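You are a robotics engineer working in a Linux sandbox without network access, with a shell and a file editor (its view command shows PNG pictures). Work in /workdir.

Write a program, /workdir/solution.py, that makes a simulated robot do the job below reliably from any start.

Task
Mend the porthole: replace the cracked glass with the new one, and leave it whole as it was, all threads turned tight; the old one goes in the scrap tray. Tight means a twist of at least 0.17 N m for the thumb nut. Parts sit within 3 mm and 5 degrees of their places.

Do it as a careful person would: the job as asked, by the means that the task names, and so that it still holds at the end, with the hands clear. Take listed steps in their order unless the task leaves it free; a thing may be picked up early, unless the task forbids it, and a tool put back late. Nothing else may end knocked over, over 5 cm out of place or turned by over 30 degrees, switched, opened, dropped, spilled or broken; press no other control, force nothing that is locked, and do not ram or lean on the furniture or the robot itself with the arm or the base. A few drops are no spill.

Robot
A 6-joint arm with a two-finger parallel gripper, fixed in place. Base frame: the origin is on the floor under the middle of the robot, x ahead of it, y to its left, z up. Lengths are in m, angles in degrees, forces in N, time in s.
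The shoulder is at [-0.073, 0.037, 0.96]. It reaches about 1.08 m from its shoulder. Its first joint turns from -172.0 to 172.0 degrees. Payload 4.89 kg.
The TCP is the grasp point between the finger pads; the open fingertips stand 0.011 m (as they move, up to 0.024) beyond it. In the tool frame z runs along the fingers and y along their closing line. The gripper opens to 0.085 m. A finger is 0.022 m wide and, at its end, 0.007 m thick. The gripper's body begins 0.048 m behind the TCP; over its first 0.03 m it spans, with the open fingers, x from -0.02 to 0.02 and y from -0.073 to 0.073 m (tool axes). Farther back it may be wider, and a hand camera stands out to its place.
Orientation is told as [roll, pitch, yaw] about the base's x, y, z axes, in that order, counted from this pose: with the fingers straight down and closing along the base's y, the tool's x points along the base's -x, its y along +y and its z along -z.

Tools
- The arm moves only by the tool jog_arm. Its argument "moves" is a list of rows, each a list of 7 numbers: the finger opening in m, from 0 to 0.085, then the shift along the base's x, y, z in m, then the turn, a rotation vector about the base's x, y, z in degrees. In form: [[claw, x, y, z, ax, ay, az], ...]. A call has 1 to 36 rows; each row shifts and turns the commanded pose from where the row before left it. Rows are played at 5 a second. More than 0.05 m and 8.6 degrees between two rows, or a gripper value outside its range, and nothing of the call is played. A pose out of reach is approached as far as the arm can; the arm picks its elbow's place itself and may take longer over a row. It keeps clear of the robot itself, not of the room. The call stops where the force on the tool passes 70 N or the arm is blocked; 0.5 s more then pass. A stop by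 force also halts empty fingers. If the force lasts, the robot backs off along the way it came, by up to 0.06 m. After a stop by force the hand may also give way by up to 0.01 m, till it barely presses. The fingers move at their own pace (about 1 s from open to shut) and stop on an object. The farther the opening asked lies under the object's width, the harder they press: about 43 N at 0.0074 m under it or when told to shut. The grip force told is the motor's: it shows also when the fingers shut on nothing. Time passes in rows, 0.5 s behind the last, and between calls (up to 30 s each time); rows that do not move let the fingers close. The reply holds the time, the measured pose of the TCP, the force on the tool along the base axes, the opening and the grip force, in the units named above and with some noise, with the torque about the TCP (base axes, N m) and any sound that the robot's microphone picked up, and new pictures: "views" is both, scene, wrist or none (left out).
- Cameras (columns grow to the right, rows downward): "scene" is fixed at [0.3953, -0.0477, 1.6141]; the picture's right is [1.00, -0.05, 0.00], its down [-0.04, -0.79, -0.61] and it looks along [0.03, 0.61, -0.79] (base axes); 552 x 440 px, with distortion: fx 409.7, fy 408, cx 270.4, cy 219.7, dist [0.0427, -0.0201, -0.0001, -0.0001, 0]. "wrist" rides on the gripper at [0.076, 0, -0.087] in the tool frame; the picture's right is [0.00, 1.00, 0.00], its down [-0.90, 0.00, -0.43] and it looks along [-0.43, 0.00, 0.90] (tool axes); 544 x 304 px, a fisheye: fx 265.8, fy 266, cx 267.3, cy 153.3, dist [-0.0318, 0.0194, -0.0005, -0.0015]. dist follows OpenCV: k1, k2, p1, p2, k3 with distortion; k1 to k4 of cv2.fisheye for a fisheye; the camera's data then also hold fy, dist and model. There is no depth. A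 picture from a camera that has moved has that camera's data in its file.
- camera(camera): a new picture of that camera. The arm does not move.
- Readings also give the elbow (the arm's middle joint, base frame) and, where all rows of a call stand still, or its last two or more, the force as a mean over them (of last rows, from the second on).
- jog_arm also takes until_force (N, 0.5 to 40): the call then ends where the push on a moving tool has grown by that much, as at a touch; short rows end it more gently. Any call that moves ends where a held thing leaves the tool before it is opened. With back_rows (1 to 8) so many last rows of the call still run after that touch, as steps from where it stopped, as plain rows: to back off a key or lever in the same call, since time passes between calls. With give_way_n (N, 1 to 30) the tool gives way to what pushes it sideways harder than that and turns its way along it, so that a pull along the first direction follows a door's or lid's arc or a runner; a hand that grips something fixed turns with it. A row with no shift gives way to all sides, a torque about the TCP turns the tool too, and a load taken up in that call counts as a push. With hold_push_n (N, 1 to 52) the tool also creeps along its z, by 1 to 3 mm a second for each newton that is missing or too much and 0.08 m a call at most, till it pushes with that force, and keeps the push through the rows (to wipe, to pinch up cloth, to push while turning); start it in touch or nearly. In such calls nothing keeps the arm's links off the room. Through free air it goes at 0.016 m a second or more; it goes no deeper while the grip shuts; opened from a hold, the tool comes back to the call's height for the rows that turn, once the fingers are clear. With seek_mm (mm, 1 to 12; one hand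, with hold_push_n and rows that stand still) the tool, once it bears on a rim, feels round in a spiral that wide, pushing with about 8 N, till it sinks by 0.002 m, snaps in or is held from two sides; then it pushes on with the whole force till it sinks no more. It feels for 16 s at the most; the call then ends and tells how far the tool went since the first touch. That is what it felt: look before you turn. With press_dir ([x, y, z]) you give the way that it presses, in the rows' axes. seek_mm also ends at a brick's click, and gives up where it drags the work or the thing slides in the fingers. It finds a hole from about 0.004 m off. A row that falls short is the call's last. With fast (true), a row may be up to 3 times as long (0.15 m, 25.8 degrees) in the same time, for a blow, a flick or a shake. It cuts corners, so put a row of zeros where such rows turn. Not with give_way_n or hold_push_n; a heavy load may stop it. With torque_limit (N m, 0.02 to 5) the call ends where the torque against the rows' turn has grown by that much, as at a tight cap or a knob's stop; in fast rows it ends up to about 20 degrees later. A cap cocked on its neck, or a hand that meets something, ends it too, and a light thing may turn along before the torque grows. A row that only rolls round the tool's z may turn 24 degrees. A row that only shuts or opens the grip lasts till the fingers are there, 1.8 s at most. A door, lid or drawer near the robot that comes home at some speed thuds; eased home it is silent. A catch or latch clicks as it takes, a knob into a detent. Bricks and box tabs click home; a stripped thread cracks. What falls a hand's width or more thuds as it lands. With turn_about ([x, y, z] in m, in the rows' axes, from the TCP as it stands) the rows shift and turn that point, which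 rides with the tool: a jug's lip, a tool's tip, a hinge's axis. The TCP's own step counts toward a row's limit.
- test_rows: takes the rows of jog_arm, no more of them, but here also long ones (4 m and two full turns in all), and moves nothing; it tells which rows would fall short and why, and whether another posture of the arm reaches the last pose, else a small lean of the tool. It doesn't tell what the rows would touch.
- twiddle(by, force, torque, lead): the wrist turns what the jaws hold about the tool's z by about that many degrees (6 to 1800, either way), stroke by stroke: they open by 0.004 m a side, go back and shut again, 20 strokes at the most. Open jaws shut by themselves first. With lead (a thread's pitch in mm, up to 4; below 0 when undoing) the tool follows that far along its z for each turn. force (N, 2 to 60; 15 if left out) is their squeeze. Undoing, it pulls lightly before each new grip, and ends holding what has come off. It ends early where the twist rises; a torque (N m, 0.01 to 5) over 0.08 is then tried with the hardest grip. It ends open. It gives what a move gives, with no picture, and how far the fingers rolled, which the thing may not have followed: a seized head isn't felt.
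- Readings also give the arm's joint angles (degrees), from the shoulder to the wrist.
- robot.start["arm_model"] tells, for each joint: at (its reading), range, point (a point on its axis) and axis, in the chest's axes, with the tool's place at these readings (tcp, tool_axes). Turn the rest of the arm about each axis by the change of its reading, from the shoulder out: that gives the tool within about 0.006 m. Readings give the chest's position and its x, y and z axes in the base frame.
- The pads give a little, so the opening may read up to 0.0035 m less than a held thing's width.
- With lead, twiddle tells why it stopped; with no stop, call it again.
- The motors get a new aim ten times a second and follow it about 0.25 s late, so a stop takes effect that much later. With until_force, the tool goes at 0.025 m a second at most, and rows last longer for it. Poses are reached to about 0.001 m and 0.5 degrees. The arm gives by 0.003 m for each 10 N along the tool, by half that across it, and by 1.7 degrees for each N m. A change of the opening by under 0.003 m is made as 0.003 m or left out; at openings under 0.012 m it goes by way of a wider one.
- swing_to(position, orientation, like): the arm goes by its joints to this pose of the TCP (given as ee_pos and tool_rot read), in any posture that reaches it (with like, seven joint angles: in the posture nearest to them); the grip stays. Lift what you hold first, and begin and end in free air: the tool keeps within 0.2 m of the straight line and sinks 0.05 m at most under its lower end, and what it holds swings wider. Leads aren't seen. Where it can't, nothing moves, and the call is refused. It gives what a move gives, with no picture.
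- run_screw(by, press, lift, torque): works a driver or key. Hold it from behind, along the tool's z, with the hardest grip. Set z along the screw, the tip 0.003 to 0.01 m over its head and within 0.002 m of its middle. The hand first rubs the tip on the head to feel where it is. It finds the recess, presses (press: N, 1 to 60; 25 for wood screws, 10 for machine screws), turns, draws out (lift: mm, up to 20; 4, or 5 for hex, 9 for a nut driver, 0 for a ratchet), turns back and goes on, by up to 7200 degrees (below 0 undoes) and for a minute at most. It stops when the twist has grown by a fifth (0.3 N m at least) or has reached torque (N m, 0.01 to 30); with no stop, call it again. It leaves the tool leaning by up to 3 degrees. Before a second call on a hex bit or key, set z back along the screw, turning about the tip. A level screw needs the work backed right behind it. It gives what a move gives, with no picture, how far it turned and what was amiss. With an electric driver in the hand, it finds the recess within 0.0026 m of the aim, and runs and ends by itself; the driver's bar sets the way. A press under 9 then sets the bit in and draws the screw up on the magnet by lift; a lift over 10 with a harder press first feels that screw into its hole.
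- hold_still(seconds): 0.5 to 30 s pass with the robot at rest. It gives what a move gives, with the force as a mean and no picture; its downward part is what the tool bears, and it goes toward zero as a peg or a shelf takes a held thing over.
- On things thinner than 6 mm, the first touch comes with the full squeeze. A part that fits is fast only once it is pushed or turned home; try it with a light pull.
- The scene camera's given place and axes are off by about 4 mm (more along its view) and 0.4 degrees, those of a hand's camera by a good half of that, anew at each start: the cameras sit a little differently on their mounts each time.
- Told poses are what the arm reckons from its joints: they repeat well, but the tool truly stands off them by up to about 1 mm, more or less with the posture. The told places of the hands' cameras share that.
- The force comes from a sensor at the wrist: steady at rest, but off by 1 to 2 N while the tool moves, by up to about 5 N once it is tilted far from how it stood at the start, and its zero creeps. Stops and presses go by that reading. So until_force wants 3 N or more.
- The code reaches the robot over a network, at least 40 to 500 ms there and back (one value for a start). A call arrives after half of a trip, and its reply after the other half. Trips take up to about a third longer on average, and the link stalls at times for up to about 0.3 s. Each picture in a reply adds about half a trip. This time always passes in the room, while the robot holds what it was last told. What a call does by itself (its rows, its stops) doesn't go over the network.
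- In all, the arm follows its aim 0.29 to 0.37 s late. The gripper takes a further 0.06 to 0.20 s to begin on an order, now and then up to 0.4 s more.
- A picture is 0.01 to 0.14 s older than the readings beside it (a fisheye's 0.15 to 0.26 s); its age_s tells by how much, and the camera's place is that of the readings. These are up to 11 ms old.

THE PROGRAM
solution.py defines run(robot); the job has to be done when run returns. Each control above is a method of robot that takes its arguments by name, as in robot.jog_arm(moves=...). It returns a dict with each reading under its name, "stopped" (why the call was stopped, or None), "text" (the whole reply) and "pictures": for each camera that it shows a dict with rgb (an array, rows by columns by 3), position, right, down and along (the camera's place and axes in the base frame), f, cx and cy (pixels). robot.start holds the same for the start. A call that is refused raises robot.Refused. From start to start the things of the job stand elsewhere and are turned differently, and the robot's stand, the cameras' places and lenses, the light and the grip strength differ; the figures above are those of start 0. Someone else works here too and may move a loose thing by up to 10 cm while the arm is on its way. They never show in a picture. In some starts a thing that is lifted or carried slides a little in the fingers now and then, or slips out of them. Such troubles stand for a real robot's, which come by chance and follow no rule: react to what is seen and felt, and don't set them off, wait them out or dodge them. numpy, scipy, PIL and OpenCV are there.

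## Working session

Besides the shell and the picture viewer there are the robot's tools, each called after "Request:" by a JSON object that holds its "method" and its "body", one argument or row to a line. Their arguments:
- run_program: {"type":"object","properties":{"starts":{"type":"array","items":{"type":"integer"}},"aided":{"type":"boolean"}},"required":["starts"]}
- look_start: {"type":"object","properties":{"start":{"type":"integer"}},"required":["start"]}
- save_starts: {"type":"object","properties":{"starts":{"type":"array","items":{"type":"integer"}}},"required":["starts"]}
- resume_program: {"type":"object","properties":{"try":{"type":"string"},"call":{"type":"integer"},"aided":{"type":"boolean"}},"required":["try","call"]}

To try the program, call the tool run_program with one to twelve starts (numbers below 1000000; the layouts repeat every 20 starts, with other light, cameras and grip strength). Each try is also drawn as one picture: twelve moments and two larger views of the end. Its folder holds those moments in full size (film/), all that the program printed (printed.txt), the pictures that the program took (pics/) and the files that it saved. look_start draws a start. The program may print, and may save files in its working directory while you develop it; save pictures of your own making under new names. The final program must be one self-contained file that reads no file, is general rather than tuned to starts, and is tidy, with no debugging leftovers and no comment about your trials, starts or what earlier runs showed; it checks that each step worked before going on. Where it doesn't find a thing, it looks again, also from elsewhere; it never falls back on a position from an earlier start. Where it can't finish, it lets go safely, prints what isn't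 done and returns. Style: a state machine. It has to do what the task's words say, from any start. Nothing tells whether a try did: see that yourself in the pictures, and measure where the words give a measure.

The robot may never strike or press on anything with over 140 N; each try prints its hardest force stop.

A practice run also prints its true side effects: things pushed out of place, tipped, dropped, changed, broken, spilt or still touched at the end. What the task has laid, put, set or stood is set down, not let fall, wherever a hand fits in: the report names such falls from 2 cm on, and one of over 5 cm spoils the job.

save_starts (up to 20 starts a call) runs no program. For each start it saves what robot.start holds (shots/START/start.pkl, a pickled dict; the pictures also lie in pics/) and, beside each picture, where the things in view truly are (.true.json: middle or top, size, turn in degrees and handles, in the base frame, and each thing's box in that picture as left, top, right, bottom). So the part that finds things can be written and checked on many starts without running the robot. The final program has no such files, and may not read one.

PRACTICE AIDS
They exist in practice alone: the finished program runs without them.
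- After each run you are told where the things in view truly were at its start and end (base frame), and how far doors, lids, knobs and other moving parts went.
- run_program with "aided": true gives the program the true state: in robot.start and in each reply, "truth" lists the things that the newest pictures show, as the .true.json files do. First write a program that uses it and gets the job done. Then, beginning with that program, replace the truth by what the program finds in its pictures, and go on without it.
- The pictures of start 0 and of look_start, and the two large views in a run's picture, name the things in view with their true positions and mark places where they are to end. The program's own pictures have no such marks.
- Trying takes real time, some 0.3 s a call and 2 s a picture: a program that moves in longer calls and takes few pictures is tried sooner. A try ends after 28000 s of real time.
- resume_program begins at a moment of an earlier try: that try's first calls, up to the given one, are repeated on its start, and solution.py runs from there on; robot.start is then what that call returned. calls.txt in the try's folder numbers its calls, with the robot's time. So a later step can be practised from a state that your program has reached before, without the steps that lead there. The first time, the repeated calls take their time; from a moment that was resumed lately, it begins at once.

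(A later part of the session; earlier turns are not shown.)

Request:
{"method": "run_program", "body": {
  "starts": [200,202],
  "aided": true
}}

```text
start 200: the program ran to its end; ended at 850 s after 368 calls; force stops 0; side effects: none; picture: runs/012_start200/film.png
truly, at the start (base frame, m): porthole frame middle [0.502, 0.466, 0.774], turned -97.0 degrees; glass middle [0.572, 0.324, 0.758], turned -171.0 degrees; porthole gasket middle [0.502, 0.466, 0.783], turned -97.0 degrees; porthole bezel middle [0.514, 0.464, 0.792], turned -97.0 degrees; porthole guard middle [0.514, 0.464, 0.806], turned -97.0 degrees; thumb nut middle [0.549, 0.46, 0.807], turned -97.0 degrees; thumb nut middle [0.484, 0.509, 0.807], turned -97.0 degrees; thumb nut middle [0.474, 0.428, 0.807], turned -97.0 degrees; cracked glass middle [0.502, 0.466, 0.776], turned -97.0 degrees; scrap top [0.535, 0.66, 0.744], turned -78.0 degrees
truly, at the end (base frame, m): porthole frame middle [0.503, 0.467, 0.774], turned -97.0 degrees; glass middle [0.503, 0.467, 0.776], turned -179.0 degrees; porthole gasket middle [0.503, 0.467, 0.783], turned -97.0 degrees; porthole bezel middle [0.515, 0.465, 0.792], turned -97.0 degrees; porthole guard middle [0.514, 0.466, 0.806], turned -97.0 degrees; thumb nut middle [0.629, 0.41, 0.747], turned -74.0 degrees; thumb nut middle [0.446, 0.596, 0.747], turned -77.0 degrees; thumb nut middle [0.471, 0.347, 0.747], turned -53.0 degrees; cracked glass middle [0.535, 0.661, 0.752], turned -79.0 degrees; scrap top [0.535, 0.66, 0.744], turned -78.0 degrees; porthole parts board middle [0.618, 0.229, 0.745], turned -93.0 degrees; leaflet middle [0.91, 0.479, 0.873], turned -89.0 degrees; scrap tray middle [0.535, 0.66, 0.756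], turned -78.0 degrees; white lead middle [0.648, 0.07, 0.743]; duster middle [0.648, 0.819, 0.76], its own corners [[0.53, 0.824, 0.741], [0.651, 0.878, 0.741], [0.76, 0.739, 0.765], [0.728, 0.833, 0.758]], 21% lying open
cpu 32 616 fit nuts: the nut 1 does not go home; 671 fit nuts: the nut 1 does not go home; 727 fit nuts: the nut 1 does not go home; 782 fit nuts: the nut 1 does not go home; 837 fit nuts: the nut 1 does not go home; 848 NOT DONE: gave up at 'fit nuts'

start 202: the program ran to its end; ended at 968 s after 316 calls; force stops 0; side effects: none; picture: runs/012_start202/film.png
truly, at the start (base frame, m): porthole frame middle [0.573, 0.47, 0.774], turned -78.0 degrees; glass middle [0.557, 0.308, 0.755], turned -69.0 degrees; porthole gasket middle [0.573, 0.47, 0.783], turned -78.0 degrees; porthole bezel middle [0.585, 0.473, 0.792], turned -78.0 degrees; porthole guard middle [0.585, 0.473, 0.806], turned -78.0 degrees; thumb nut middle [0.619, 0.48, 0.807], turned -78.0 degrees; thumb nut middle [0.542, 0.505, 0.807], turned -78.0 degrees; thumb nut middle [0.559, 0.426, 0.807], turned -78.0 degrees; cracked glass middle [0.573, 0.47, 0.776], turned -78.0 degrees; scrap top [0.672, 0.661, 0.744], turned -96.0 degrees
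truly, at the end (base frame, m): porthole frame middle [0.57, 0.469, 0.774], turned -78.0 degrees; glass middle [0.571, 0.469, 0.776], turned -72.0 degrees; porthole gasket middle [0.571, 0.469, 0.783], turned -78.0 degrees; porthole bezel middle [0.582, 0.472, 0.792], turned -78.0 degrees; porthole guard middle [0.583, 0.472, 0.806], turned -78.0 degrees; thumb nut middle [0.616, 0.479, 0.808], turned -63.0 degrees; thumb nut middle [0.473, 0.576, 0.747], turned 102.0 degrees; thumb nut middle [0.459, 0.421, 0.747], turned -54.0 degrees; cracked glass middle [0.672, 0.66, 0.752], turned -96.0 degrees; scrap top [0.672, 0.661, 0.744], turned -96.0 degrees; scrap tray middle [0.672, 0.661, 0.756], turned -96.0 degrees; duster middle [0.698, 0.819, 0.76], its own corners [[0.58, 0.824, 0.741], [0.701, 0.878, 0.741], [0.81, 0.739, 0.765], [0.778, 0.833, 0.758]], 21% lying open; porthole parts board middle [0.675, 0.23, 0.745], turned -90.0 degrees
cpu 54 501 fit new glass: the fingers did not close on the new glass; 542 fit new glass: the fingers did not close on the new glass; 611 fit new glass: the hand finds no room for the new glass; 895 fit nuts: the nut 2 does not go home; 954 fit nuts: the nut 2 does not go home; 966 NOT DONE: gave up at 'fit nuts'
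```

```bash
cd /workdir; ls; ls runs; wc -l src/*.py hooks.py; cat build.sh; cat hooks.py
```

```text
base.py
build.sh
cols.py
dev.py
dump.py
e1.py
e2.py
e3.py
e4.py
e5.py
e6.py
e7.py
e8.py
hooks.py
inhand.py
pics
probe.py
prog.py
runs
shots
show.py
solution.py
src
start0
t1.py
t2.py
t3.py
t4.py
t5.py
t6.py
t7.py
t8.py
v
002_start0
003_start0
004_start0
004_start1
005_start0
005_start13
005_start6
005_start9
006_start0
007_start0
007_start1
007_start2
008_start110
008_start131
008_start137
008_start152
008_start168
008_start181
008_start22
008_start43
008_start65
008_start87
009_start152
010_start0
011_start0
012_start200
012_start202
  390 src/a_vision.py
  193 src/b_things.py
  154 src/c_arm.py
  228 src/d_find.py
  236 src/e_hand.py
  276 src/f_job.py
   57 hooks.py
 1534 total
cd /workdir; cat src/*.py > prog.py; cat prog.py hooks.py $1 > solution.py; python3 -c "import ast;ast.parse(open('solution.py').read())"; python3 -m pyflakes prog.py 2>/dev/null; wc -l prog.py


# ---- development hooks (never part of the final program) ----
import pickle as _pk, builtins as _b, traceback as _tb, time as _t
_LOG = open("log.txt", "w", buffering=1)
_NOTES = []
_ST = {"n": 0, "calls": 0, "truth": [], "t": 0}
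def _log(*a): _b.print(*a, file=_LOG)
def print(*a):
    _log("## t=%.0f" % _ST["t"], *a); _NOTES.append("%.0f " % _ST["t"] + " ".join(map(str, a))[:90])
def _f(T): return "[%.1f %.1f %.1f y%.1f t%.1f]" % (*(1000 * T[:3, 3]), yaw_of(T), tilt_of(T)) if T is not None else "None"
class _Robot:
    def __init__(s, r): s.r = r; s.start = r.start; s.Refused = r.Refused
    def __getattr__(s, name):
        def call(**kw):
            o = getattr(s.r, name)(**kw); _ST["calls"] += 1
            if "ee_pos" in o:
                _ST["t"] = o["time"]
                g = " ".join("%s=%s" % (k, v) for k, v in kw.items() if k not in ("moves", "views"))
                _log("  c%d t=%.1f n=%d %s" % (_ST["calls"], o["time"], len(kw.get("moves", [])), g), o["ee_pos"], o["tool_rot"], "F", o["ft_force"], "Tz", o["wrist_torque"][2], "w", o["width"], o["grip_force"], "q7", o["joint angles"][6], (o["stopped"] or "")[:50], *[l for l in o["text"].split("\n") if "sound" in l or "heard" in l])
            if o.get("pictures"):
                if o.get("truth"): _ST["truth"] = o["truth"]
                o["mount"] = _ST["arm"].mount
                _pk.dump(o, open("%03d.pkl" % _ST["n"], "wb")); _log("  pic", _ST["n"]); _ST["n"] += 1
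            return o
        return call
_NAMES = {"cracked glass": "cracked glass", "new glass": "glass", "gasket": "porthole gasket", "bezel": "porthole bezel", "guard": "porthole guard", "frame": "porthole frame", "scrap tray": "scrap tray"}
def _true(thing, T):
    c = [t for t in _ST["truth"] if t["name"] == _NAMES.get(thing.name, "thumb nut")]
    if not c or T is None: return ""
    def mid(t): return np.array(t["centre"]) - (polar(0.01175, t["yaw"] + 90) if thing.name in ("bezel", "guard") else 0)
    t = min(c, key=lambda t: np.linalg.norm(mid(t) - T[:3, 3]))
    return "err %s tilt %s" % (np.round(1000 * (apply(T, (0, 0, t["size"][2] / 2)) - mid(t)), 1), t["tilt"])
def _wrap(cls, name, after):
    f = getattr(cls, name)
    def g(self, *a, **k):
        r = f(self, *a, **k); _log(name.upper(), after(self, r, *a)); return r
    g.__name__ = name; setattr(cls, name, g)
_wrap(Bench, "spot", lambda s, r, th, v, c, rad: "%s r=%.2f %s %.2f %s" % (th.name, rad, _f(r[0]), r[1], _true(th, r[0])))
_wrap(Bench, "candidates", lambda s, r, p, v, c, rad: "%s r=%.2f " % (p.name, rad) + " ".join("%s %.2f" % (_f(w), a) for w, a in r[:3]))
_wrap(Bench, "locate", lambda s, r, p: "%s %s %s" % (p.name, _f(p.where), _true(p, p.where)))
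_wrap(Bench, "calibrate", lambda s, r: "%s %s %s" % (np.round(s.arm.mount * 1000, 1), _f(s.frame.where), _true(s.frame, s.frame.where)))
_wrap(Handler, "lower", lambda s, r, g, b: "%s %.1f" % (s.held.name, 1000 * r))
_wrap(Handler, "choose", lambda s, r, *a: _f(r))
_wrap(Handler, "regrip_by_sight", lambda s, r, v: "%s felt %s search %s %.2f near %s %.2f felt-%s" % (s.held.name, _f(s.grip), _f(s.seen[0]), s.seen[1], _f(s.seen[2][0]), s.seen[2][1], _true(s.held, v.hand @ s.grip)))
_refine = refine
def _state(name):
    f = getattr(Job, name)
    def g(self):
        _log("== STATE", name, "t=%.0f call %d" % (_ST["t"], _ST["calls"])); return f(self)
    g.__name__ = name; setattr(Job, name, g)
for _n in [n for n in vars(Job) if n.startswith(("find_", "remove_", "scrap_", "fit_", "tighten_", "inspect"))]: _state(_n)
def run(robot):
    job = Job(_Robot(robot)); _ST["arm"] = job.arm
    try: job.run()
    except Exception: _log(_tb.format_exc()); _NOTES.append(_tb.format_exc()[-400:])
    _b.print("cpu %.0f" % _t.process_time(), "; ".join(_NOTES[:8]), "..." * (len(_NOTES) > 8))
```

```bash
cd /workdir; cat src/a_vision.py
```

```text
"""Mend the porthole: strip it, scrap the cracked glass, fit the new one, rebuild and tighten it."""
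import copy

import cv2
import numpy as np
from scipy.spatial.transform import Rotation

# ---------------------------------------------------------------------------------------------
# Poses are 4 x 4 matrices in the base frame. Lengths are in m and angles in degrees. The hand's
# pose is that of the TCP, with z pointing back from the fingers and the camera on its -x side.
# ---------------------------------------------------------------------------------------------
UP = np.array([0.0, 0.0, 1.0])
RANDOM = np.random.default_rng(0)


def pose(place=(0, 0, 0), yaw=0.0, pitch=0.0, roll=0.0):
    matrix = np.eye(4)
    matrix[:3, :3] = Rotation.from_euler("xyz", [roll, pitch, yaw], degrees=True).as_matrix()
    matrix[:3, 3] = place
    return matrix


def nudged(matrix, step):
    """The pose shifted by step[:3] and turned about its own origin by the vector step[3:] (rad)."""
    result = matrix.copy()
    result[:3, 3] += step[:3]
    result[:3, :3] = Rotation.from_rotvec(step[3:]).as_matrix() @ matrix[:3, :3]
    return result


def apply(matrix, points):
    return np.asarray(points, float) @ matrix[:3, :3].T + matrix[:3, 3]


def yaw_of(matrix):
    return np.degrees(np.arctan2(matrix[1, 0] - matrix[0, 1], matrix[0, 0] + matrix[1, 1]))


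def tilt_of(matrix):
    return np.degrees(np.arccos(np.clip(matrix[2, 2], -1, 1)))


def wrap(angle, period=360.0):
    return (angle + period / 2) % period - period / 2


def apart(first, second):
    """Level distance between the origins of two poses."""
    return np.linalg.norm(first[:2, 3] - second[:2, 3])


def polar(radius, angle, z=0.0):
    return np.array([radius * np.cos(np.radians(angle)), radius * np.sin(np.radians(angle)), z])


def finger_reach(opening):
    """How far the fingertips stand beyond the TCP."""
    return np.sqrt(0.0575 ** 2 - (opening / 2 - 0.0055) ** 2) - 0.033


# ---------------------------------------------------------------------------------------------
# Pictures
# ---------------------------------------------------------------------------------------------
EDGE, HOLE, RIDGE, BRASS, GREY, RED, WOOD, GREEN = range(8)
HUES = {  # log(R / G) and log(G / B), with their spreads
    BRASS: (0.25, 0.92, 0.17, 0.30),
    GREY: (0.0, 0.06, 0.12, 0.16),
    RED: (0.90, 0.17, 0.32, 0.25),
    WOOD: (0.33, 0.32, 0.16, 0.18),
    GREEN: (-0.33, 0.24, 0.19, 0.20),
}
EDGE_LEVEL = 0.06
RIDGE_LEVEL = 0.04


def blur(image, sigma):
    return cv2.GaussianBlur(image, (0, 0), sigma)


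def sample(image, pixels):
    """Interpolated values of an image at a two-dimensional array of pixel positions."""
    return cv2.remap(image, pixels.astype(np.float32), None, cv2.INTER_LINEAR)


def box(xs, ys, zs):
    return np.array([(x, y, z) for x in xs for y in ys for z in zs], float)


def finger_blocks(opening):
    """The corners of six-sided blocks that make up the fingers, in the hand's axes."""
    tip, inner = -finger_reach(opening), opening / 2
    sections = [((0.011, inner + 0.0005, inner + 0.007, tip),
                 (0.011, inner + 0.0005, inner + 0.007, tip + 0.038)),
                ((0.008, inner + 0.004, inner + 0.007, tip + 0.012),
                 (0.010, inner + 0.004, inner + 0.017, tip + 0.034)),
                ((0.014, inner + 0.001, inner + 0.024, tip + 0.037),
                 (0.016, inner / 2 + 0.008, inner + 0.026, tip + 0.068))]
    return [np.vstack([box((-half, half), (side * near, side * far), (z,))
                       for half, near, far, z in ends]) for ends in sections for side in (1, -1)]


class View:
    """A picture with its camera, and the cues in it that shapes are matched against."""

    def __init__(self, picture, mount=np.zeros(6), hand=None, opening=None):
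        self.lens, self.hand = picture, hand
        self.told = np.eye(4)
        self.told[:3] = np.array([picture[k] for k in ("right", "down", "along", "position")]).T
        self.remount(mount)
        self.rgb = picture["rgb"].astype(np.float32)
        self.clear = self.unhidden(opening)
        self.cues = self.extract_cues()
        self.blurred = {}

    def remount(self, mount):
        """Corrects the told place of the camera by a shift and a turn in its own axes."""
        self.camera = self.told @ nudged(np.eye(4), mount)
        self.eye = self.camera[:3, 3]

    def in_hand(self):
        """The same view, reckoned in the hand's axes."""
        view = copy.copy(self)
        view.camera = np.linalg.inv(self.hand) @ self.camera
        view.eye = view.camera[:3, 3]
        return view

    def share(self, kind, points):
        """How much of a hue shows at the points; NaN where they are hidden."""
        pixels = self.project(points).reshape(-1, points.shape[-2], 2)
        shares = sample(self.cues[kind], pixels)[..., 0]
        return np.where(sample(self.clear, pixels) > 0.99, shares, np.nan).reshape(points.shape[:-1])

    def project(self, points):
        kind = points.dtype
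        local = (points - self.eye.astype(kind)) @ self.camera[:3, :3].astype(kind)
        x, y, z = local[..., 0], local[..., 1], local[..., 2]
        k = [float(value) for value in self.lens["dist"]]
        if self.lens["model"] == "fisheye":
            radius = np.sqrt(x * x + y * y) + 1e-9
            angle = np.minimum(np.arctan2(radius, z), 1.5)
            a2 = angle * angle
            scale = angle * (1 + a2 * (k[0] + a2 * (k[1] + a2 * (k[2] + a2 * k[3])))) / radius
        else:
            z = np.maximum(z, 1e-3)
            r2 = np.minimum((x * x + y * y) / (z * z), 1.0)
            scale = (1 + r2 * (k[0] + r2 * k[1])) / z
        return np.stack([self.lens["cx"] + self.lens["f"] * scale * x,
                         self.lens["cy"] + self.lens["fy"] * scale * y], -1)

    def unhidden(self, opening):
        """1 where the picture shows the room; 0 on the fingers, the border and the black corners."""
        clear = np.zeros(self.rgb.shape[:2], np.uint8)
        clear[3:-3, 3:-3] = 1
        if self.hand is not None:
            rows, columns = np.indices(clear.shape)
            clear[np.hypot(columns - self.lens["cx"], rows - self.lens["cy"]) > 260] = 0
            for block in finger_blocks(opening):
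                corners = apply(self.hand, block)
                between = (corners[:, None] + corners[None]).reshape(-1, 3) / 2
                hull = cv2.convexHull(np.round(self.project(between)).astype(np.int32))
                cv2.fillConvexPoly(clear, hull, 0)
            clear = cv2.erode(clear, np.ones((5, 5), np.uint8))
        return clear.astype(np.float32)

    def extract_cues(self):
        """Two maps for each kind of cue: a vector for the three kinds of line, a share for hues."""
        smooth = blur(self.rgb, 0.8)
        light = blur(self.rgb.mean(2), 6) + 15
        dy, dx = np.gradient(smooth, axis=(0, 1))
        cues = np.zeros((len(HUES) + 3,) + light.shape + (2,), np.float32)

        def directed(size, first, second):
            return np.dstack([first, second]) * (size / (np.hypot(first, second) + 1e-6))[..., None]

        cues[EDGE] = directed(np.sqrt((dx * dx + dy * dy).mean(2)) / (EDGE_LEVEL * light),
                              (dx * dx - dy * dy).sum(2), (2 * dx * dy).sum(2))
        cues[HOLE] = np.dstack([dx[..., 0], dy[..., 0]]) / (2 * EDGE_LEVEL * light[..., None])
        wy, wx = np.gradient(smooth.mean(2))
        (xy, xx), yy = np.gradient(wx), np.gradient(wy)[0]
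        crest = np.maximum(np.hypot(xx - yy, 2 * xy) - xx - yy, 0) / 2
        cues[RIDGE] = directed(crest / (RIDGE_LEVEL * light), yy - xx, -2 * xy)
        level = np.log(smooth + 3)
        warm, yellow = level[..., 0] - level[..., 1], level[..., 1] - level[..., 2]
        for kind, (u, v, du, dv) in HUES.items():
            distance = ((warm - u) / du) ** 2 + ((yellow - v) / dv) ** 2
            cues[kind, ..., 0] = 1 / (1 + (distance / 2) ** 2)
        return cues

    def spread(self, sigma):
        """The cues, levelled and spread over sigma pixels, as one flat table."""
        if sigma not in self.blurred:
            maps = self.cues.copy()
            for kind in (EDGE, HOLE, RIDGE):
                size = np.linalg.norm(maps[kind], axis=2, keepdims=True)
                wide = blur(maps[kind] * size / (0.5 + size ** 2), sigma) * (1 + sigma)
                maps[kind] = wide / (0.6 + np.linalg.norm(wide, axis=2, keepdims=True))
            for kind in HUES:
                maps[kind] = blur(maps[kind], sigma * 0.6)
            self.blurred[sigma] = maps.reshape(-1, 2)
        return self.blurred[sigma]


# ---------------------------------------------------------------------------------------------
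# Shapes. A shape is a table of marks: place, tangent, the normals of two faces (the mark shows
# when either is turned to the camera) and the kind of cue that is expected there.
# ---------------------------------------------------------------------------------------------
def ring(kind, radius, z, count, face=1, wall=False, centre=(0, 0, 0), span=(0, 360)):
    marks = []
    for angle in span[0] + (np.arange(count) + 0.5) * (span[1] - span[0]) / count:
        out = polar(1, angle)
        sides = [face * UP if face else out, out if wall or not face else face * UP]
        marks.append([*(polar(radius, angle, z) + centre), *polar(face or 1, angle + 90),
                      *sides[0], *sides[1], kind])
    return np.array(marks)


def line(kind, start, end, count):
    start, end = np.array(start, float), np.array(end, float)
    way = (end - start) / np.linalg.norm(end - start)
    return np.array([[*(start + (end - start) * (i + 0.5) / count), *way, *UP, *UP, kind]
                     for i in range(count)])


def repeated(times, *tables):
    """The marks, copied evenly round the z axis."""
    marks = np.vstack(tables)
    copies = []
    for i in range(times):
        vectors = marks[:, :12].reshape(-1, 4, 3) @ pose(yaw=360 * i / times)[:3, :3].T
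        copies.append(np.c_[vectors.reshape(-1, 12), marks[:, 12]])
    return np.vstack(copies)


def cast(marks, poses, view):
    """For each pose and mark: its pixel, the normal of its line there, and whether it faces us."""
    turns, places = poses[:, :3, :3], poses[:, None, :3, 3]
    marks = marks.astype(poses.dtype)
    points = marks[:, :3] @ turns.transpose(0, 2, 1) + places
    pixels = view.project(points)
    ahead = view.project(points + 0.001 * marks[:, 3:6] @ turns.transpose(0, 2, 1)) - pixels
    normals = ahead[..., ::-1] * np.array([-1, 1], poses.dtype)
    normals /= np.sqrt((normals ** 2).sum(-1, keepdims=True)) + 1e-9
    sight = (view.eye.astype(poses.dtype) - places) @ turns - marks[:, :3]
    facing = np.maximum((sight * marks[:, 6:9]).sum(-1), (sight * marks[:, 9:12]).sum(-1))
    return pixels, normals, facing > 0.15 * np.sqrt((sight ** 2).sum(-1))


def probes(kinds, normals):
    """What the two maps of a cue are multiplied by, for lines with these normals."""
    c, s = normals[..., 0], normals[..., 1]
    first = np.where(kinds == HOLE, c, np.where(kinds > RIDGE, 1, c * c - s * s))
    return first, np.where(kinds == HOLE, s, 2 * c * s)


def rough_match(marks, poses, views, sigma):
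    """How well the shape suits the blurred cues of the views, for many poses at once."""
    kinds = marks[:, 12].astype(int)
    groups = np.c_[kinds <= RIDGE, kinds > RIDGE].astype(np.float32)
    total, count = np.zeros((2, len(poses), 2), np.float32)
    for view in views:
        height, width = view.clear.shape
        for start in range(0, len(poses), 2000):
            batch = slice(start, start + 2000)
            pixels, normals, facing = cast(marks, poses[batch].astype(np.float32), view)
            index = (np.clip(pixels[..., 1] + 0.5, 0, height - 1).astype(int) * width
                     + np.clip(pixels[..., 0] + 0.5, 0, width - 1).astype(int))
            cue = view.spread(sigma)[index + kinds * height * width]
            first, second = probes(kinds, normals)
            clear = view.clear.ravel()[index] * facing
            total[batch] += (clear * (cue[..., 0] * first + cue[..., 1] * second)) @ groups
            count[batch] += (0.4 * facing + 0.6 * clear) @ groups
    lines, hues = (total / (count + 1)).T
    return (lines + 0.15) * (hues + 0.15) if groups[:, 1].any() else lines


def trace(marks, where, view, reach):
    """Looks across each line mark for its line. Gives the marks, line points, normals, strengths."""
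    marks = marks[marks[:, 12] <= RIDGE]
    pixels, normals, facing = (array[0] for array in cast(marks, where[None], view))
    shown = facing & (sample(view.clear, pixels[None])[0] > 0.99)
    marks, pixels, normals = marks[shown], pixels[shown], normals[shown]
    offsets = np.arange(-reach - 1, reach + 1.01, 0.5)
    profile = np.zeros((len(marks), len(offsets)))
    for kind in np.unique(marks[:, 12]).astype(int):
        own = marks[:, 12] == kind
        cue = sample(view.cues[kind], pixels[own, None] + offsets[:, None] * normals[own, None])
        first, second = probes(kind, normals[own, None])
        across = np.maximum(cue[..., 0] * first + cue[..., 1] * second, 0)
        profile[own] = across ** 3 / ((cue ** 2).sum(-1) + 1e-6)
    before, middle, after = profile[:, :-4], profile[:, 2:-2], profile[:, 4:]
    crest = (middle >= profile[:, 1:-3]) & (middle >= profile[:, 3:-1])
    strength = crest * middle ** 2 / (0.3 + middle ** 2)
    rank = strength * middle ** 0.3 * np.exp(-0.5 * (offsets[2:-2] / reach) ** 2)
    best = (np.arange(len(marks)), rank.argmax(1))
    bend = np.maximum(2 * middle[best] - before[best] - after[best], 1e-6)
    shift = offsets[2:-2][best[1]] + np.clip((after[best] - before[best]) / (2 * bend), -0.6, 0.6)
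    return marks, pixels + shift[:, None] * normals, normals, strength[best]


def adjust(marks, place, views, spreads, reaches=(3, 2, 2, 1.5, 1.5)):
    """Least-squares fit of a shape's lines. place(x) gives the pose for the unknowns x, which are
    expected to lie within their spreads of zero; it may also move the cameras."""
    x = np.zeros(len(spreads))
    for reach in reaches:
        found = [trace(marks, place(x * spreads), view, reach) for view in views]

        def misses(x):
            where = place(x * spreads)
            return np.concatenate([((view.project(apply(where, own[:, :3])) - points) * normals).sum(1)
                                   for view, (own, points, normals, _) in zip(views, found)])

        miss = misses(x)
        slopes = np.array([misses(x + step) - miss for step in 0.01 * np.eye(len(x))]).T / 0.01
        strengths = np.concatenate([entry[3] for entry in found])
        step = np.zeros(len(x))
        for _ in range(4):
            weights = strengths / (1 + ((miss + slopes @ step) / (0.4 * reach)) ** 2) ** 2
            step = -np.linalg.solve(slopes.T @ (slopes * weights[:, None]) + np.eye(len(x)),
                                    slopes.T @ (miss * weights) + x)
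        x += step
    return x * spreads


def hue_shares(marks, where, views):
    """For each mark of hue that shows in a view, how well its hue is borne out."""
    shares = []
    for view in views:
        facing = cast(marks, where[None], view)[2][0]
        for kind in HUES:
            points = apply(where, marks[facing & (marks[:, 12] == kind), :3])
            if len(points):
                shares.extend(view.share(kind, points))
    return [share for share in shares if not np.isnan(share)]


def agreement(marks, where, views):
    """The share of the shape's lines that the views bear out at this pose, lessened where its
    hues are wrong or little of it shows."""
    lines = []
    for view in views:
        own, points, _, strength = trace(marks, where, view, 2)
        miss = np.linalg.norm(view.project(apply(where, own[:, :3])) - points, axis=1)
        lines.extend(strength / (1 + miss ** 4))
    enough = 0.2 * (marks[:, 12] <= RIDGE).sum() * min(len(views), 2)
    hues = hue_shares(marks, where, views) or [1.0]
    return sum(lines) / max(len(lines), enough) * min(1.0, np.mean(hues) / 0.6)


# How far a first guess may be off: shifts along, then turns about, x, y and z.
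FREE = np.array([0.004, 0.004, 0.004, 0.14, 0.14, 0.14])
LEVEL = np.array([0.004, 0.004, 1e-5, 1e-4, 1e-4, 0.06])
GRIPPED = np.array([0.003, 0.0006, 0.003, 0.015, 0.10, 0.04])


def refine(marks, guess, views, freedom):
    """The pose near the guess that fits best, and its agreement."""
    where = nudged(guess, adjust(marks, lambda x: nudged(guess, x), views, freedom))
    return where, agreement(marks, where, views)


def scattered(poses, count, spreads):
    """Each pose, followed by count - 1 random neighbours of it."""
    steps = RANDOM.normal(size=(len(poses), count, 6)) * spreads
    steps *= RANDOM.choice([0.3, 1.0], size=steps.shape)
    steps[:, 0] = 0
    result = np.repeat(poses, count, axis=0)
    steps = steps.reshape(-1, 6)
    result[:, :3, 3] += steps[:, :3]
    result[:, :3, :3] = Rotation.from_rotvec(steps[:, 3:]).as_matrix() @ result[:, :3, :3]
    return result


def leading(poses, scores, count):
    """The best poses, with no two of them nearly alike."""
    poses = poses[np.argsort(-scores)[:20 * count]]
    cells = np.round(np.c_[poses[:, :3, 3] / 0.005, poses[:, :3, 2] / 0.3]).astype(int)
    return poses[np.sort(np.unique(cells, axis=0, return_index=True)[1])[:count]]


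def search(marks, seeds, views, freedom):
    """Climbs from the most promising seeds to the poses that fit best, best first."""
    few = marks[::1 + len(marks) // 60]
    poses, scores = seeds, rough_match(few, seeds, views, 3)
    for sigma, keep, trials, size in ((3, 120, 30, 1.2), (3, 60, 40, 1), (2, 40, 40, 0.8),
                                      (2, 24, 50, 0.6), (1, 16, 50, 0.4), (1, 10, 60, 0.25)):
        poses = scattered(leading(poses, scores, keep), trials, size * freedom)
        scores = rough_match(few if sigma == 3 else marks, poses, views, sigma).reshape(-1, trials)
        poses, scores = poses[scores.argmax(1) + trials * np.arange(len(scores))], scores.max(1)
    fits = [refine(marks, guess, views, freedom) for guess in leading(poses, scores, 5)]
    return sorted(fits, key=lambda fit: -fit[1])
```

```bash
cd /workdir; cat src/b_things.py src/c_arm.py
```

```text
# ---------------------------------------------------------------------------------------------
# The things of the job. Each has its origin in the middle of its underside. Its marks are what
# the cameras look for; its blocks are convex lumps that the hand has to keep clear of.
# ---------------------------------------------------------------------------------------------
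TABLE = 0.74
STUD_CIRCLE = 0.047
STUD_TOP = 0.069
LUG = (STUD_CIRCLE, 0, 0)


def drum(radius, low, high, centre=(0, 0, 0)):
    return np.array([polar(radius, angle, z) + centre
                     for z in (low, high) for angle in range(0, 360, 30)])


def around(times, *blocks):
    return [apply(pose(yaw=360 * i / times), block) for block in blocks for i in range(times)]


def hoop(inner, outer, height):
    return around(12, np.array([polar(radius, angle, z) for radius in (inner, outer)
                                for angle in (-16, 16) for z in (0, height)]))


def glass_rim(z, side):
    """The near half of the upper rim shines, and so does the far half of the lower one, which
    refraction lifts to half height."""
    marks = ring(RIDGE, 0.0254, z, 40)
    marks[:, 6:9] = marks[:, 9:12] = side * 0.98 * marks[:, :3] * (1, 1, 0) / 0.0254 + 0.19 * UP
    return marks


class Thing:
    """Something that stands level on the table."""
    freedom = LEVEL
    belly = 0.0     # depth of what may cling to its underside

    def __init__(self, name):
        self.name = name
        self.where = None


class Frame(Thing):
    folds = 1
    marks = np.vstack([ring(EDGE, 0.0706, 0.0288, 72), ring(BRASS, 0.063, 0.028, 18),
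                       repeated(4, line(EDGE, (0.0845, -0.07, 0.0184), (0.0845, 0.07, 0.0184), 16),
                                ring(WOOD, 0.009, 0.02, 3, centre=(0.068, 0.068, 0)))])
    blocks = [box((-0.085, 0.085), (-0.085, 0.085), (0, 0.02)), drum(0.072, 0, 0.028),
              *hoop(0.027, 0.031, 0.032), *around(3, drum(0.003, 0, STUD_TOP, LUG))]
    assembled = np.vstack([marks, ring(EDGE, 0.0076, 0.076, 12),
                           repeated(3, ring(HOLE, 0.0033, 0.074, 10, centre=LUG))])


class Tray(Thing):
    folds = 2
    floor = 0.004
    marks = repeated(2, line(EDGE, (0.06, -0.05, 0.031), (0.06, 0.05, 0.031), 12),
                     line(EDGE, (-0.045, 0.065, 0.031), (0.045, 0.065, 0.031), 12),
                     ring(RED, 0.047, 0.02, 8, span=(0, 180)))
    blocks = [box((-0.06, 0.06), (-0.065, 0.065), (0, floor)),
              *around(2, box((0.056, 0.06), (-0.065, 0.065), (0, 0.032)),
                      box((-0.06, 0.06), (0.061, 0.065), (0, 0.032)))]


class Board(Thing):
    folds = 4
    marks = repeated(4, line(EDGE, (0.115, -0.105, 0.009), (0.115, 0.105, 0.009), 12),
                     line(EDGE, (0.109, -0.1, 0.009), (0.109, 0.1, 0.009), 11),
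                     line(GREY, (0.097, -0.1, 0.01), (0.097, 0.1, 0.01), 5))
    blocks = [box((-0.115, 0.115), (-0.115, 0.115), (0, 0.01))]


class Part(Thing):
    """A part of the porthole. It is taken across its width with the TCP at grip, and belongs at
    seat in the frame's axes. A round part has no folds."""
    freedom = FREE
    folds = 0
    waist = 0.005   # height of its middle

    def __init__(self, name, seat, fitted=True):
        super().__init__(name)
        self.seat = seat
        self.fitted = fitted


class Nut(Part):
    radius, width, opening, squeeze, grip = 0.0125, 0.0245, 0.036, 0.016, (0, 0, 0.031)
    waist = 0.0095
    marks = np.vstack([ring(EDGE, 0.0121, 0.014, 24, wall=True), ring(HOLE, 0.0031, 0.014, 12),
                       ring(BRASS, 0.008, 0.014, 8), ring(BRASS, 0.0122, waist, 8, face=0),
                       ring(EDGE, 0.0121, 0.0055, 24, face=-1, wall=True),
                       ring(EDGE, 0.0068, 0, 12, face=-1), ring(HOLE, 0.003, 0, 12, face=-1),
                       ring(BRASS, 0.0095, 0.005, 8, face=-1)])
    blocks = [drum(0.0125, 0.005, 0.014), drum(0.007, 0, 0.005)]


class Guard(Part):
    radius, width, opening, squeeze, grip = 0.056, 0.0157, 0.030, 0.006, (0, 0, 0.037)
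    folds = 3
    marks = np.vstack([ring(EDGE, 0.0077, 0.02, 12), ring(GREY, 0.004, 0.02, 4),
                       repeated(3, ring(EDGE, 0.0089, 0.004, 12, centre=LUG, span=(-155, 155)),
                                ring(HOLE, 0.0033, 0.004, 6, centre=LUG),
                                ring(GREY, 0.006, 0.004, 5, centre=LUG),
                                line(GREY, (0.012, 0, 0.012), (0.036, 0, 0.004), 3))])
    blocks = [drum(0.008, 0.006, 0.02),
              *around(3, drum(0.009, 0, 0.004, LUG), box((0.008, 0.024), (-0.002, 0.002), (0.013,)),
                      box((0.024, 0.04), (-0.002, 0.002), (0.008,)))]


class Bezel(Part):
    radius, width, opening, squeeze, grip = 0.056, 0.060, 0.072, 0.050, (0.002, 0, 0.021)
    folds = 3
    belly = 0.008
    marks = np.vstack([ring(EDGE, 0.0199, 0.009, 30), ring(BRASS, 0.025, 0.009, 12),
                       repeated(3, ring(EDGE, 0.0295, 0.009, 10, span=(16, 104)),
                                ring(EDGE, 0.0088, 0.009, 10, centre=LUG, span=(-130, 130)),
                                ring(HOLE, 0.0035, 0.009, 6, centre=LUG),
                                line(EDGE, (0.031, 0.0061, 0.009), (0.04, 0.0061, 0.009), 2),
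                                line(EDGE, (0.031, -0.0061, 0.009), (0.04, -0.0061, 0.009), 2),
                                ring(BRASS, 0.006, 0.009, 3, centre=LUG))])
    blocks = [*hoop(0.02, 0.03, 0.009),
              *around(3, drum(0.009, 0, 0.009, LUG), box((0.03, 0.04), (-0.006, 0.006), (0, 0.009)))]


class Gasket(Part):
    radius, width, opening, squeeze, grip = 0.029, 0.058, 0.070, 0.053, (0, 0, 0.0218)
    marks = np.vstack([ring(EDGE, 0.0288, 0.008, 36, wall=True), ring(EDGE, 0.021, 0.008, 30),
                       ring(RED, 0.025, 0.008, 16)])
    blocks = hoop(0.021, 0.029, 0.008)
    band = ring(RED, 0.029, 0.003, 36, face=0)


class Glass(Part):
    radius, width, opening, squeeze, grip = 0.026, 0.0518, 0.066, 0.043, (0, 0, 0.029)
    marks = np.vstack([glass_rim(0.0163, 1), glass_rim(0.0075, -1)])
    blocks = [drum(0.026, 0, 0.016)]


class Relief:
    """The heights of the table and of some things on it, on a grid of millimetres."""
    SIZE = 1600
    CORNER = np.array([-0.3, -0.5])

    def __init__(self, things):
        self.grid = np.full((self.SIZE, self.SIZE), TABLE, np.float32)
        blocks = [apply(thing.where, block) for thing in things if thing.where is not None
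                  for block in thing.blocks]
        for block in sorted(blocks, key=lambda corners: corners[:, 2].max()):
            hull = cv2.convexHull(self.cells(block).astype(np.int32))
            cv2.fillConvexPoly(self.grid, hull, float(block[:, 2].max()))

    def cells(self, points):
        return np.clip((points[..., :2] - self.CORNER) * 1000 + 0.5, 0, self.SIZE - 1).astype(int)

    def height(self, points):
        cells = self.cells(points)
        return self.grid[cells[..., 1], cells[..., 0]]

    def clearance(self, points):
        return (points[..., 2] - self.height(points)).min(-1)

    def highest(self, place, radius):
        """The greatest height within a radius of a place."""
        column, row = self.cells(place)
        reach = int(1000 * radius)
        rows, columns = np.ogrid[-reach:reach + 1, -reach:reach + 1]
        patch = self.grid[row - reach:row + reach + 1, column - reach:column + reach + 1]
        return float(patch[np.hypot(rows, columns) <= reach].max())


def strewn(thing, centre, radius, relief, count=16000):
    """Random poses in which the thing might rest on the relief, within a radius of a centre."""
    reach, angle = radius * np.sqrt(RANDOM.random(count)), RANDOM.uniform(0, 2 * np.pi, count)
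    lean = np.zeros(count)
    if isinstance(thing, Nut):
        lean = RANDOM.choice([0, 0, 180, 180, 42, 90, -1, -1], count)
        lean = np.where(lean < 0, np.degrees(np.arccos(RANDOM.uniform(-1, 1, count))), lean)
    elif isinstance(thing, Part):
        lean = np.abs(RANDOM.normal(0, 20, count)) * (RANDOM.random(count) < 0.6)
    spins = RANDOM.uniform(0, 360, (2, count))
    poses = np.tile(np.eye(4), (count, 1, 1))
    poses[:, :3, :3] = Rotation.from_euler("zyz", np.c_[spins[0], lean, spins[1]], True).as_matrix()
    poses[:, :2, 3] = centre[:2] + np.c_[reach * np.cos(angle), reach * np.sin(angle)]
    corners = np.vstack(thing.blocks)
    corners = corners[RANDOM.permutation(len(corners))[:48]]
    poses[:, 2, 3] = -relief.clearance(corners @ poses[:, :3, :3].transpose(0, 2, 1)
                                       + poses[:, None, :3, 3])
    poses[:, 2, 3] += thing.belly * RANDOM.integers(2, size=count)
    if not isinstance(thing, Part):
        poses[:, 2, 3] = TABLE
    return poses


# ---------------------------------------------------------------------------------------------
# The arm
# ---------------------------------------------------------------------------------------------
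WIDE = 0.085
WRIST_LIMIT = 166
ROLL_STEP = 23.8


class Mishap(Exception):
    """A step went wrong in a way that a new attempt may put right."""


class Dropped(Mishap):
    """The held part left the fingers."""


def raised(matrix, height):
    return pose((0, 0, height)) @ matrix


def bearing(place):
    return np.degrees(np.arctan2(place[1], place[0]))


def between(start, end, turn, count):
    """Poses that lead in equal steps from start to end while turning so far about the upright."""
    leans = [Rotation.from_matrix((matrix @ pose(yaw=-yaw_of(matrix)))[:3, :3]).as_rotvec()
             for matrix in (start, end)]
    return [nudged(pose(start[:3, 3] + (end - start)[:3, 3] * part, yaw_of(start) + turn * part),
                   np.r_[0, 0, 0, leans[0] + (leans[1] - leans[0]) * part])
            for part in np.arange(1, count + 1) / count]


def hand_points(opening):
    """Points that fill the fingers, the gripper's body and its camera, in the hand's axes."""
    body = [box((-0.02, 0.02), (-0.073, 0.073), (0.048, 0.078)),
            box((-0.04, 0.04), (-0.06, 0.06), (0.078, 0.14)),
            box((-0.06, 0.06), (-0.06, 0.06), (0.14, 0.3)),
            box((-0.1, -0.04), (-0.03, 0.03), (0.075, 0.11))]
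    points = []
    for block in finger_blocks(opening) + body:
        shares = box(*[np.linspace(0, 1, count) for count in (6, 6, 6)])
        weights = np.abs(1 - shares[:, None] - box((0, 1), (0, 1), (0, 1))).prod(-1)
        points.append(weights @ block)
    return np.vstack(points)


class Arm:
    """Moves the hand, and keeps track of its aim, the pose that was last commanded."""

    def __init__(self, robot):
        self.robot = robot
        self.reading = robot.start
        self.opening = WIDE
        self.mount = np.zeros(6)
        self.aim = self.hand

    @property
    def hand(self):
        return pose(self.reading["ee_pos"], *self.reading["tool_rot"][::-1])

    @property
    def wrist(self):
        return self.reading["joint angles"][6]

    @property
    def width(self):
        return self.reading["width"]

    def heading(self, place):
        """The yaw at which the wrist is in the middle of its range when the hand is at a place."""
        return self.reading["joint angles"][0] + wrap(bearing(place) - bearing(self.reading["ee_pos"]))

    def turn_to(self, goal):
        """The turn about the upright that reaches a pose within the wrist's range."""
        now = self.reading["joint angles"][0] - self.wrist
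        now += wrap(yaw_of(self.aim) - now)
        middle = self.heading(goal[:3, 3])
        return middle + wrap(yaw_of(goal) - middle) - now

    def rows(self, goals, step, swing=8.3):
        start, turned, path = self.aim, 0.0, [self.aim]
        for goal in goals:
            turn = self.turn_to(goal) - turned
            lean = np.degrees(np.linalg.norm(goal[:3, 2] - start[:3, 2]))
            count = max(np.linalg.norm((goal - start)[:3, 3]) / step, (abs(turn) + 1.2 * lean) / swing)
            path += between(start, goal, turn, max(1, int(np.ceil(count))))
            start, turned = goal, turned + turn
        path = np.array(path)
        shifts = np.diff(np.round(path[:, :3, 3], 4), axis=0)
        turns = Rotation.from_matrix(path[1:, :3, :3] @ path[:-1, :3, :3].transpose(0, 2, 1))
        return np.c_[np.full(len(shifts), self.opening), shifts, turns.as_rotvec(degrees=True)].tolist()

    def still(self, count=1):
        return [[self.opening, 0, 0, 0, 0, 0, 0]] * count

    def play(self, rows, views="none", **guards):
        """Plays rows, and tells whether a guard on force or torque ended them early."""
        for first in range(0, len(rows), 36):
            last = first + 36 >= len(rows)
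            self.reading = self.robot.jog_arm(moves=rows[first:first + 36],
                                              views=views if last else "none", **guards)
            stopped = self.reading["stopped"]
            short = "out of reach" in self.reading["text"]
            for row in rows[first:first + 36]:
                self.aim = nudged(self.aim, np.r_[row[1:4], np.radians(row[4:])])
            if stopped or short:
                self.aim = self.hand
            if stopped and "left the tool" in stopped:
                raise Dropped("the held part slipped out of the fingers")
            if short or (stopped and not guards):
                raise Mishap("a move fell short: " + (stopped or "out of reach"))
            if stopped:
                return True
        return False

    def trim_aim(self):
        """In free air, what lasts of the gap between aim and hand is an error of the aim."""
        turn = Rotation.from_matrix(self.hand[:3, :3] @ self.aim[:3, :3].T).as_rotvec()
        gap = np.r_[(self.hand - self.aim)[:3, 3], turn]
        self.aim = nudged(self.aim, gap * (1 if np.linalg.norm(gap[:3]) > 0.0015 else 0.3))

    def move(self, *goals, step=0.04):
        self.play(self.rows(goals, step))
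        self.trim_aim()

    def feel(self, goal, force, step=0.002):
        """Moves slowly, and tells whether something resisted with that force on the way."""
        return self.play(self.rows([goal], step), until_force=force)

    def reaches(self, *goals):
        rows = self.rows(goals, 0.3, 30)
        return "fall short" not in self.robot.test_rows(moves=rows)["text"]

    def set_fingers(self, opening):
        self.opening = opening
        self.play(self.still())

    def roll_rows(self, angle, step=ROLL_STEP, rise=0.0):
        count = max(1, int(np.ceil(abs(angle) / step)))
        rises = np.diff(np.round(np.linspace(0, rise, count + 1), 4))
        return [[self.opening, 0, 0, float(up), 0, 0, angle / count] for up in rises]

    def roll_wrist(self, angle):
        """Turns the upright hand on the spot till the wrist joint stands at that angle."""
        self.play(self.roll_rows(self.wrist - angle))

    def look(self, *goals):
        """The wrist camera's view after the hand has come to rest at the last of the goals."""
        self.play((self.rows(goals, 0.04) if goals else []) + self.still(2), views="wrist")
        self.trim_aim()
        return View(self.reading["pictures"]["wrist"], self.mount, self.hand, self.width)
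```

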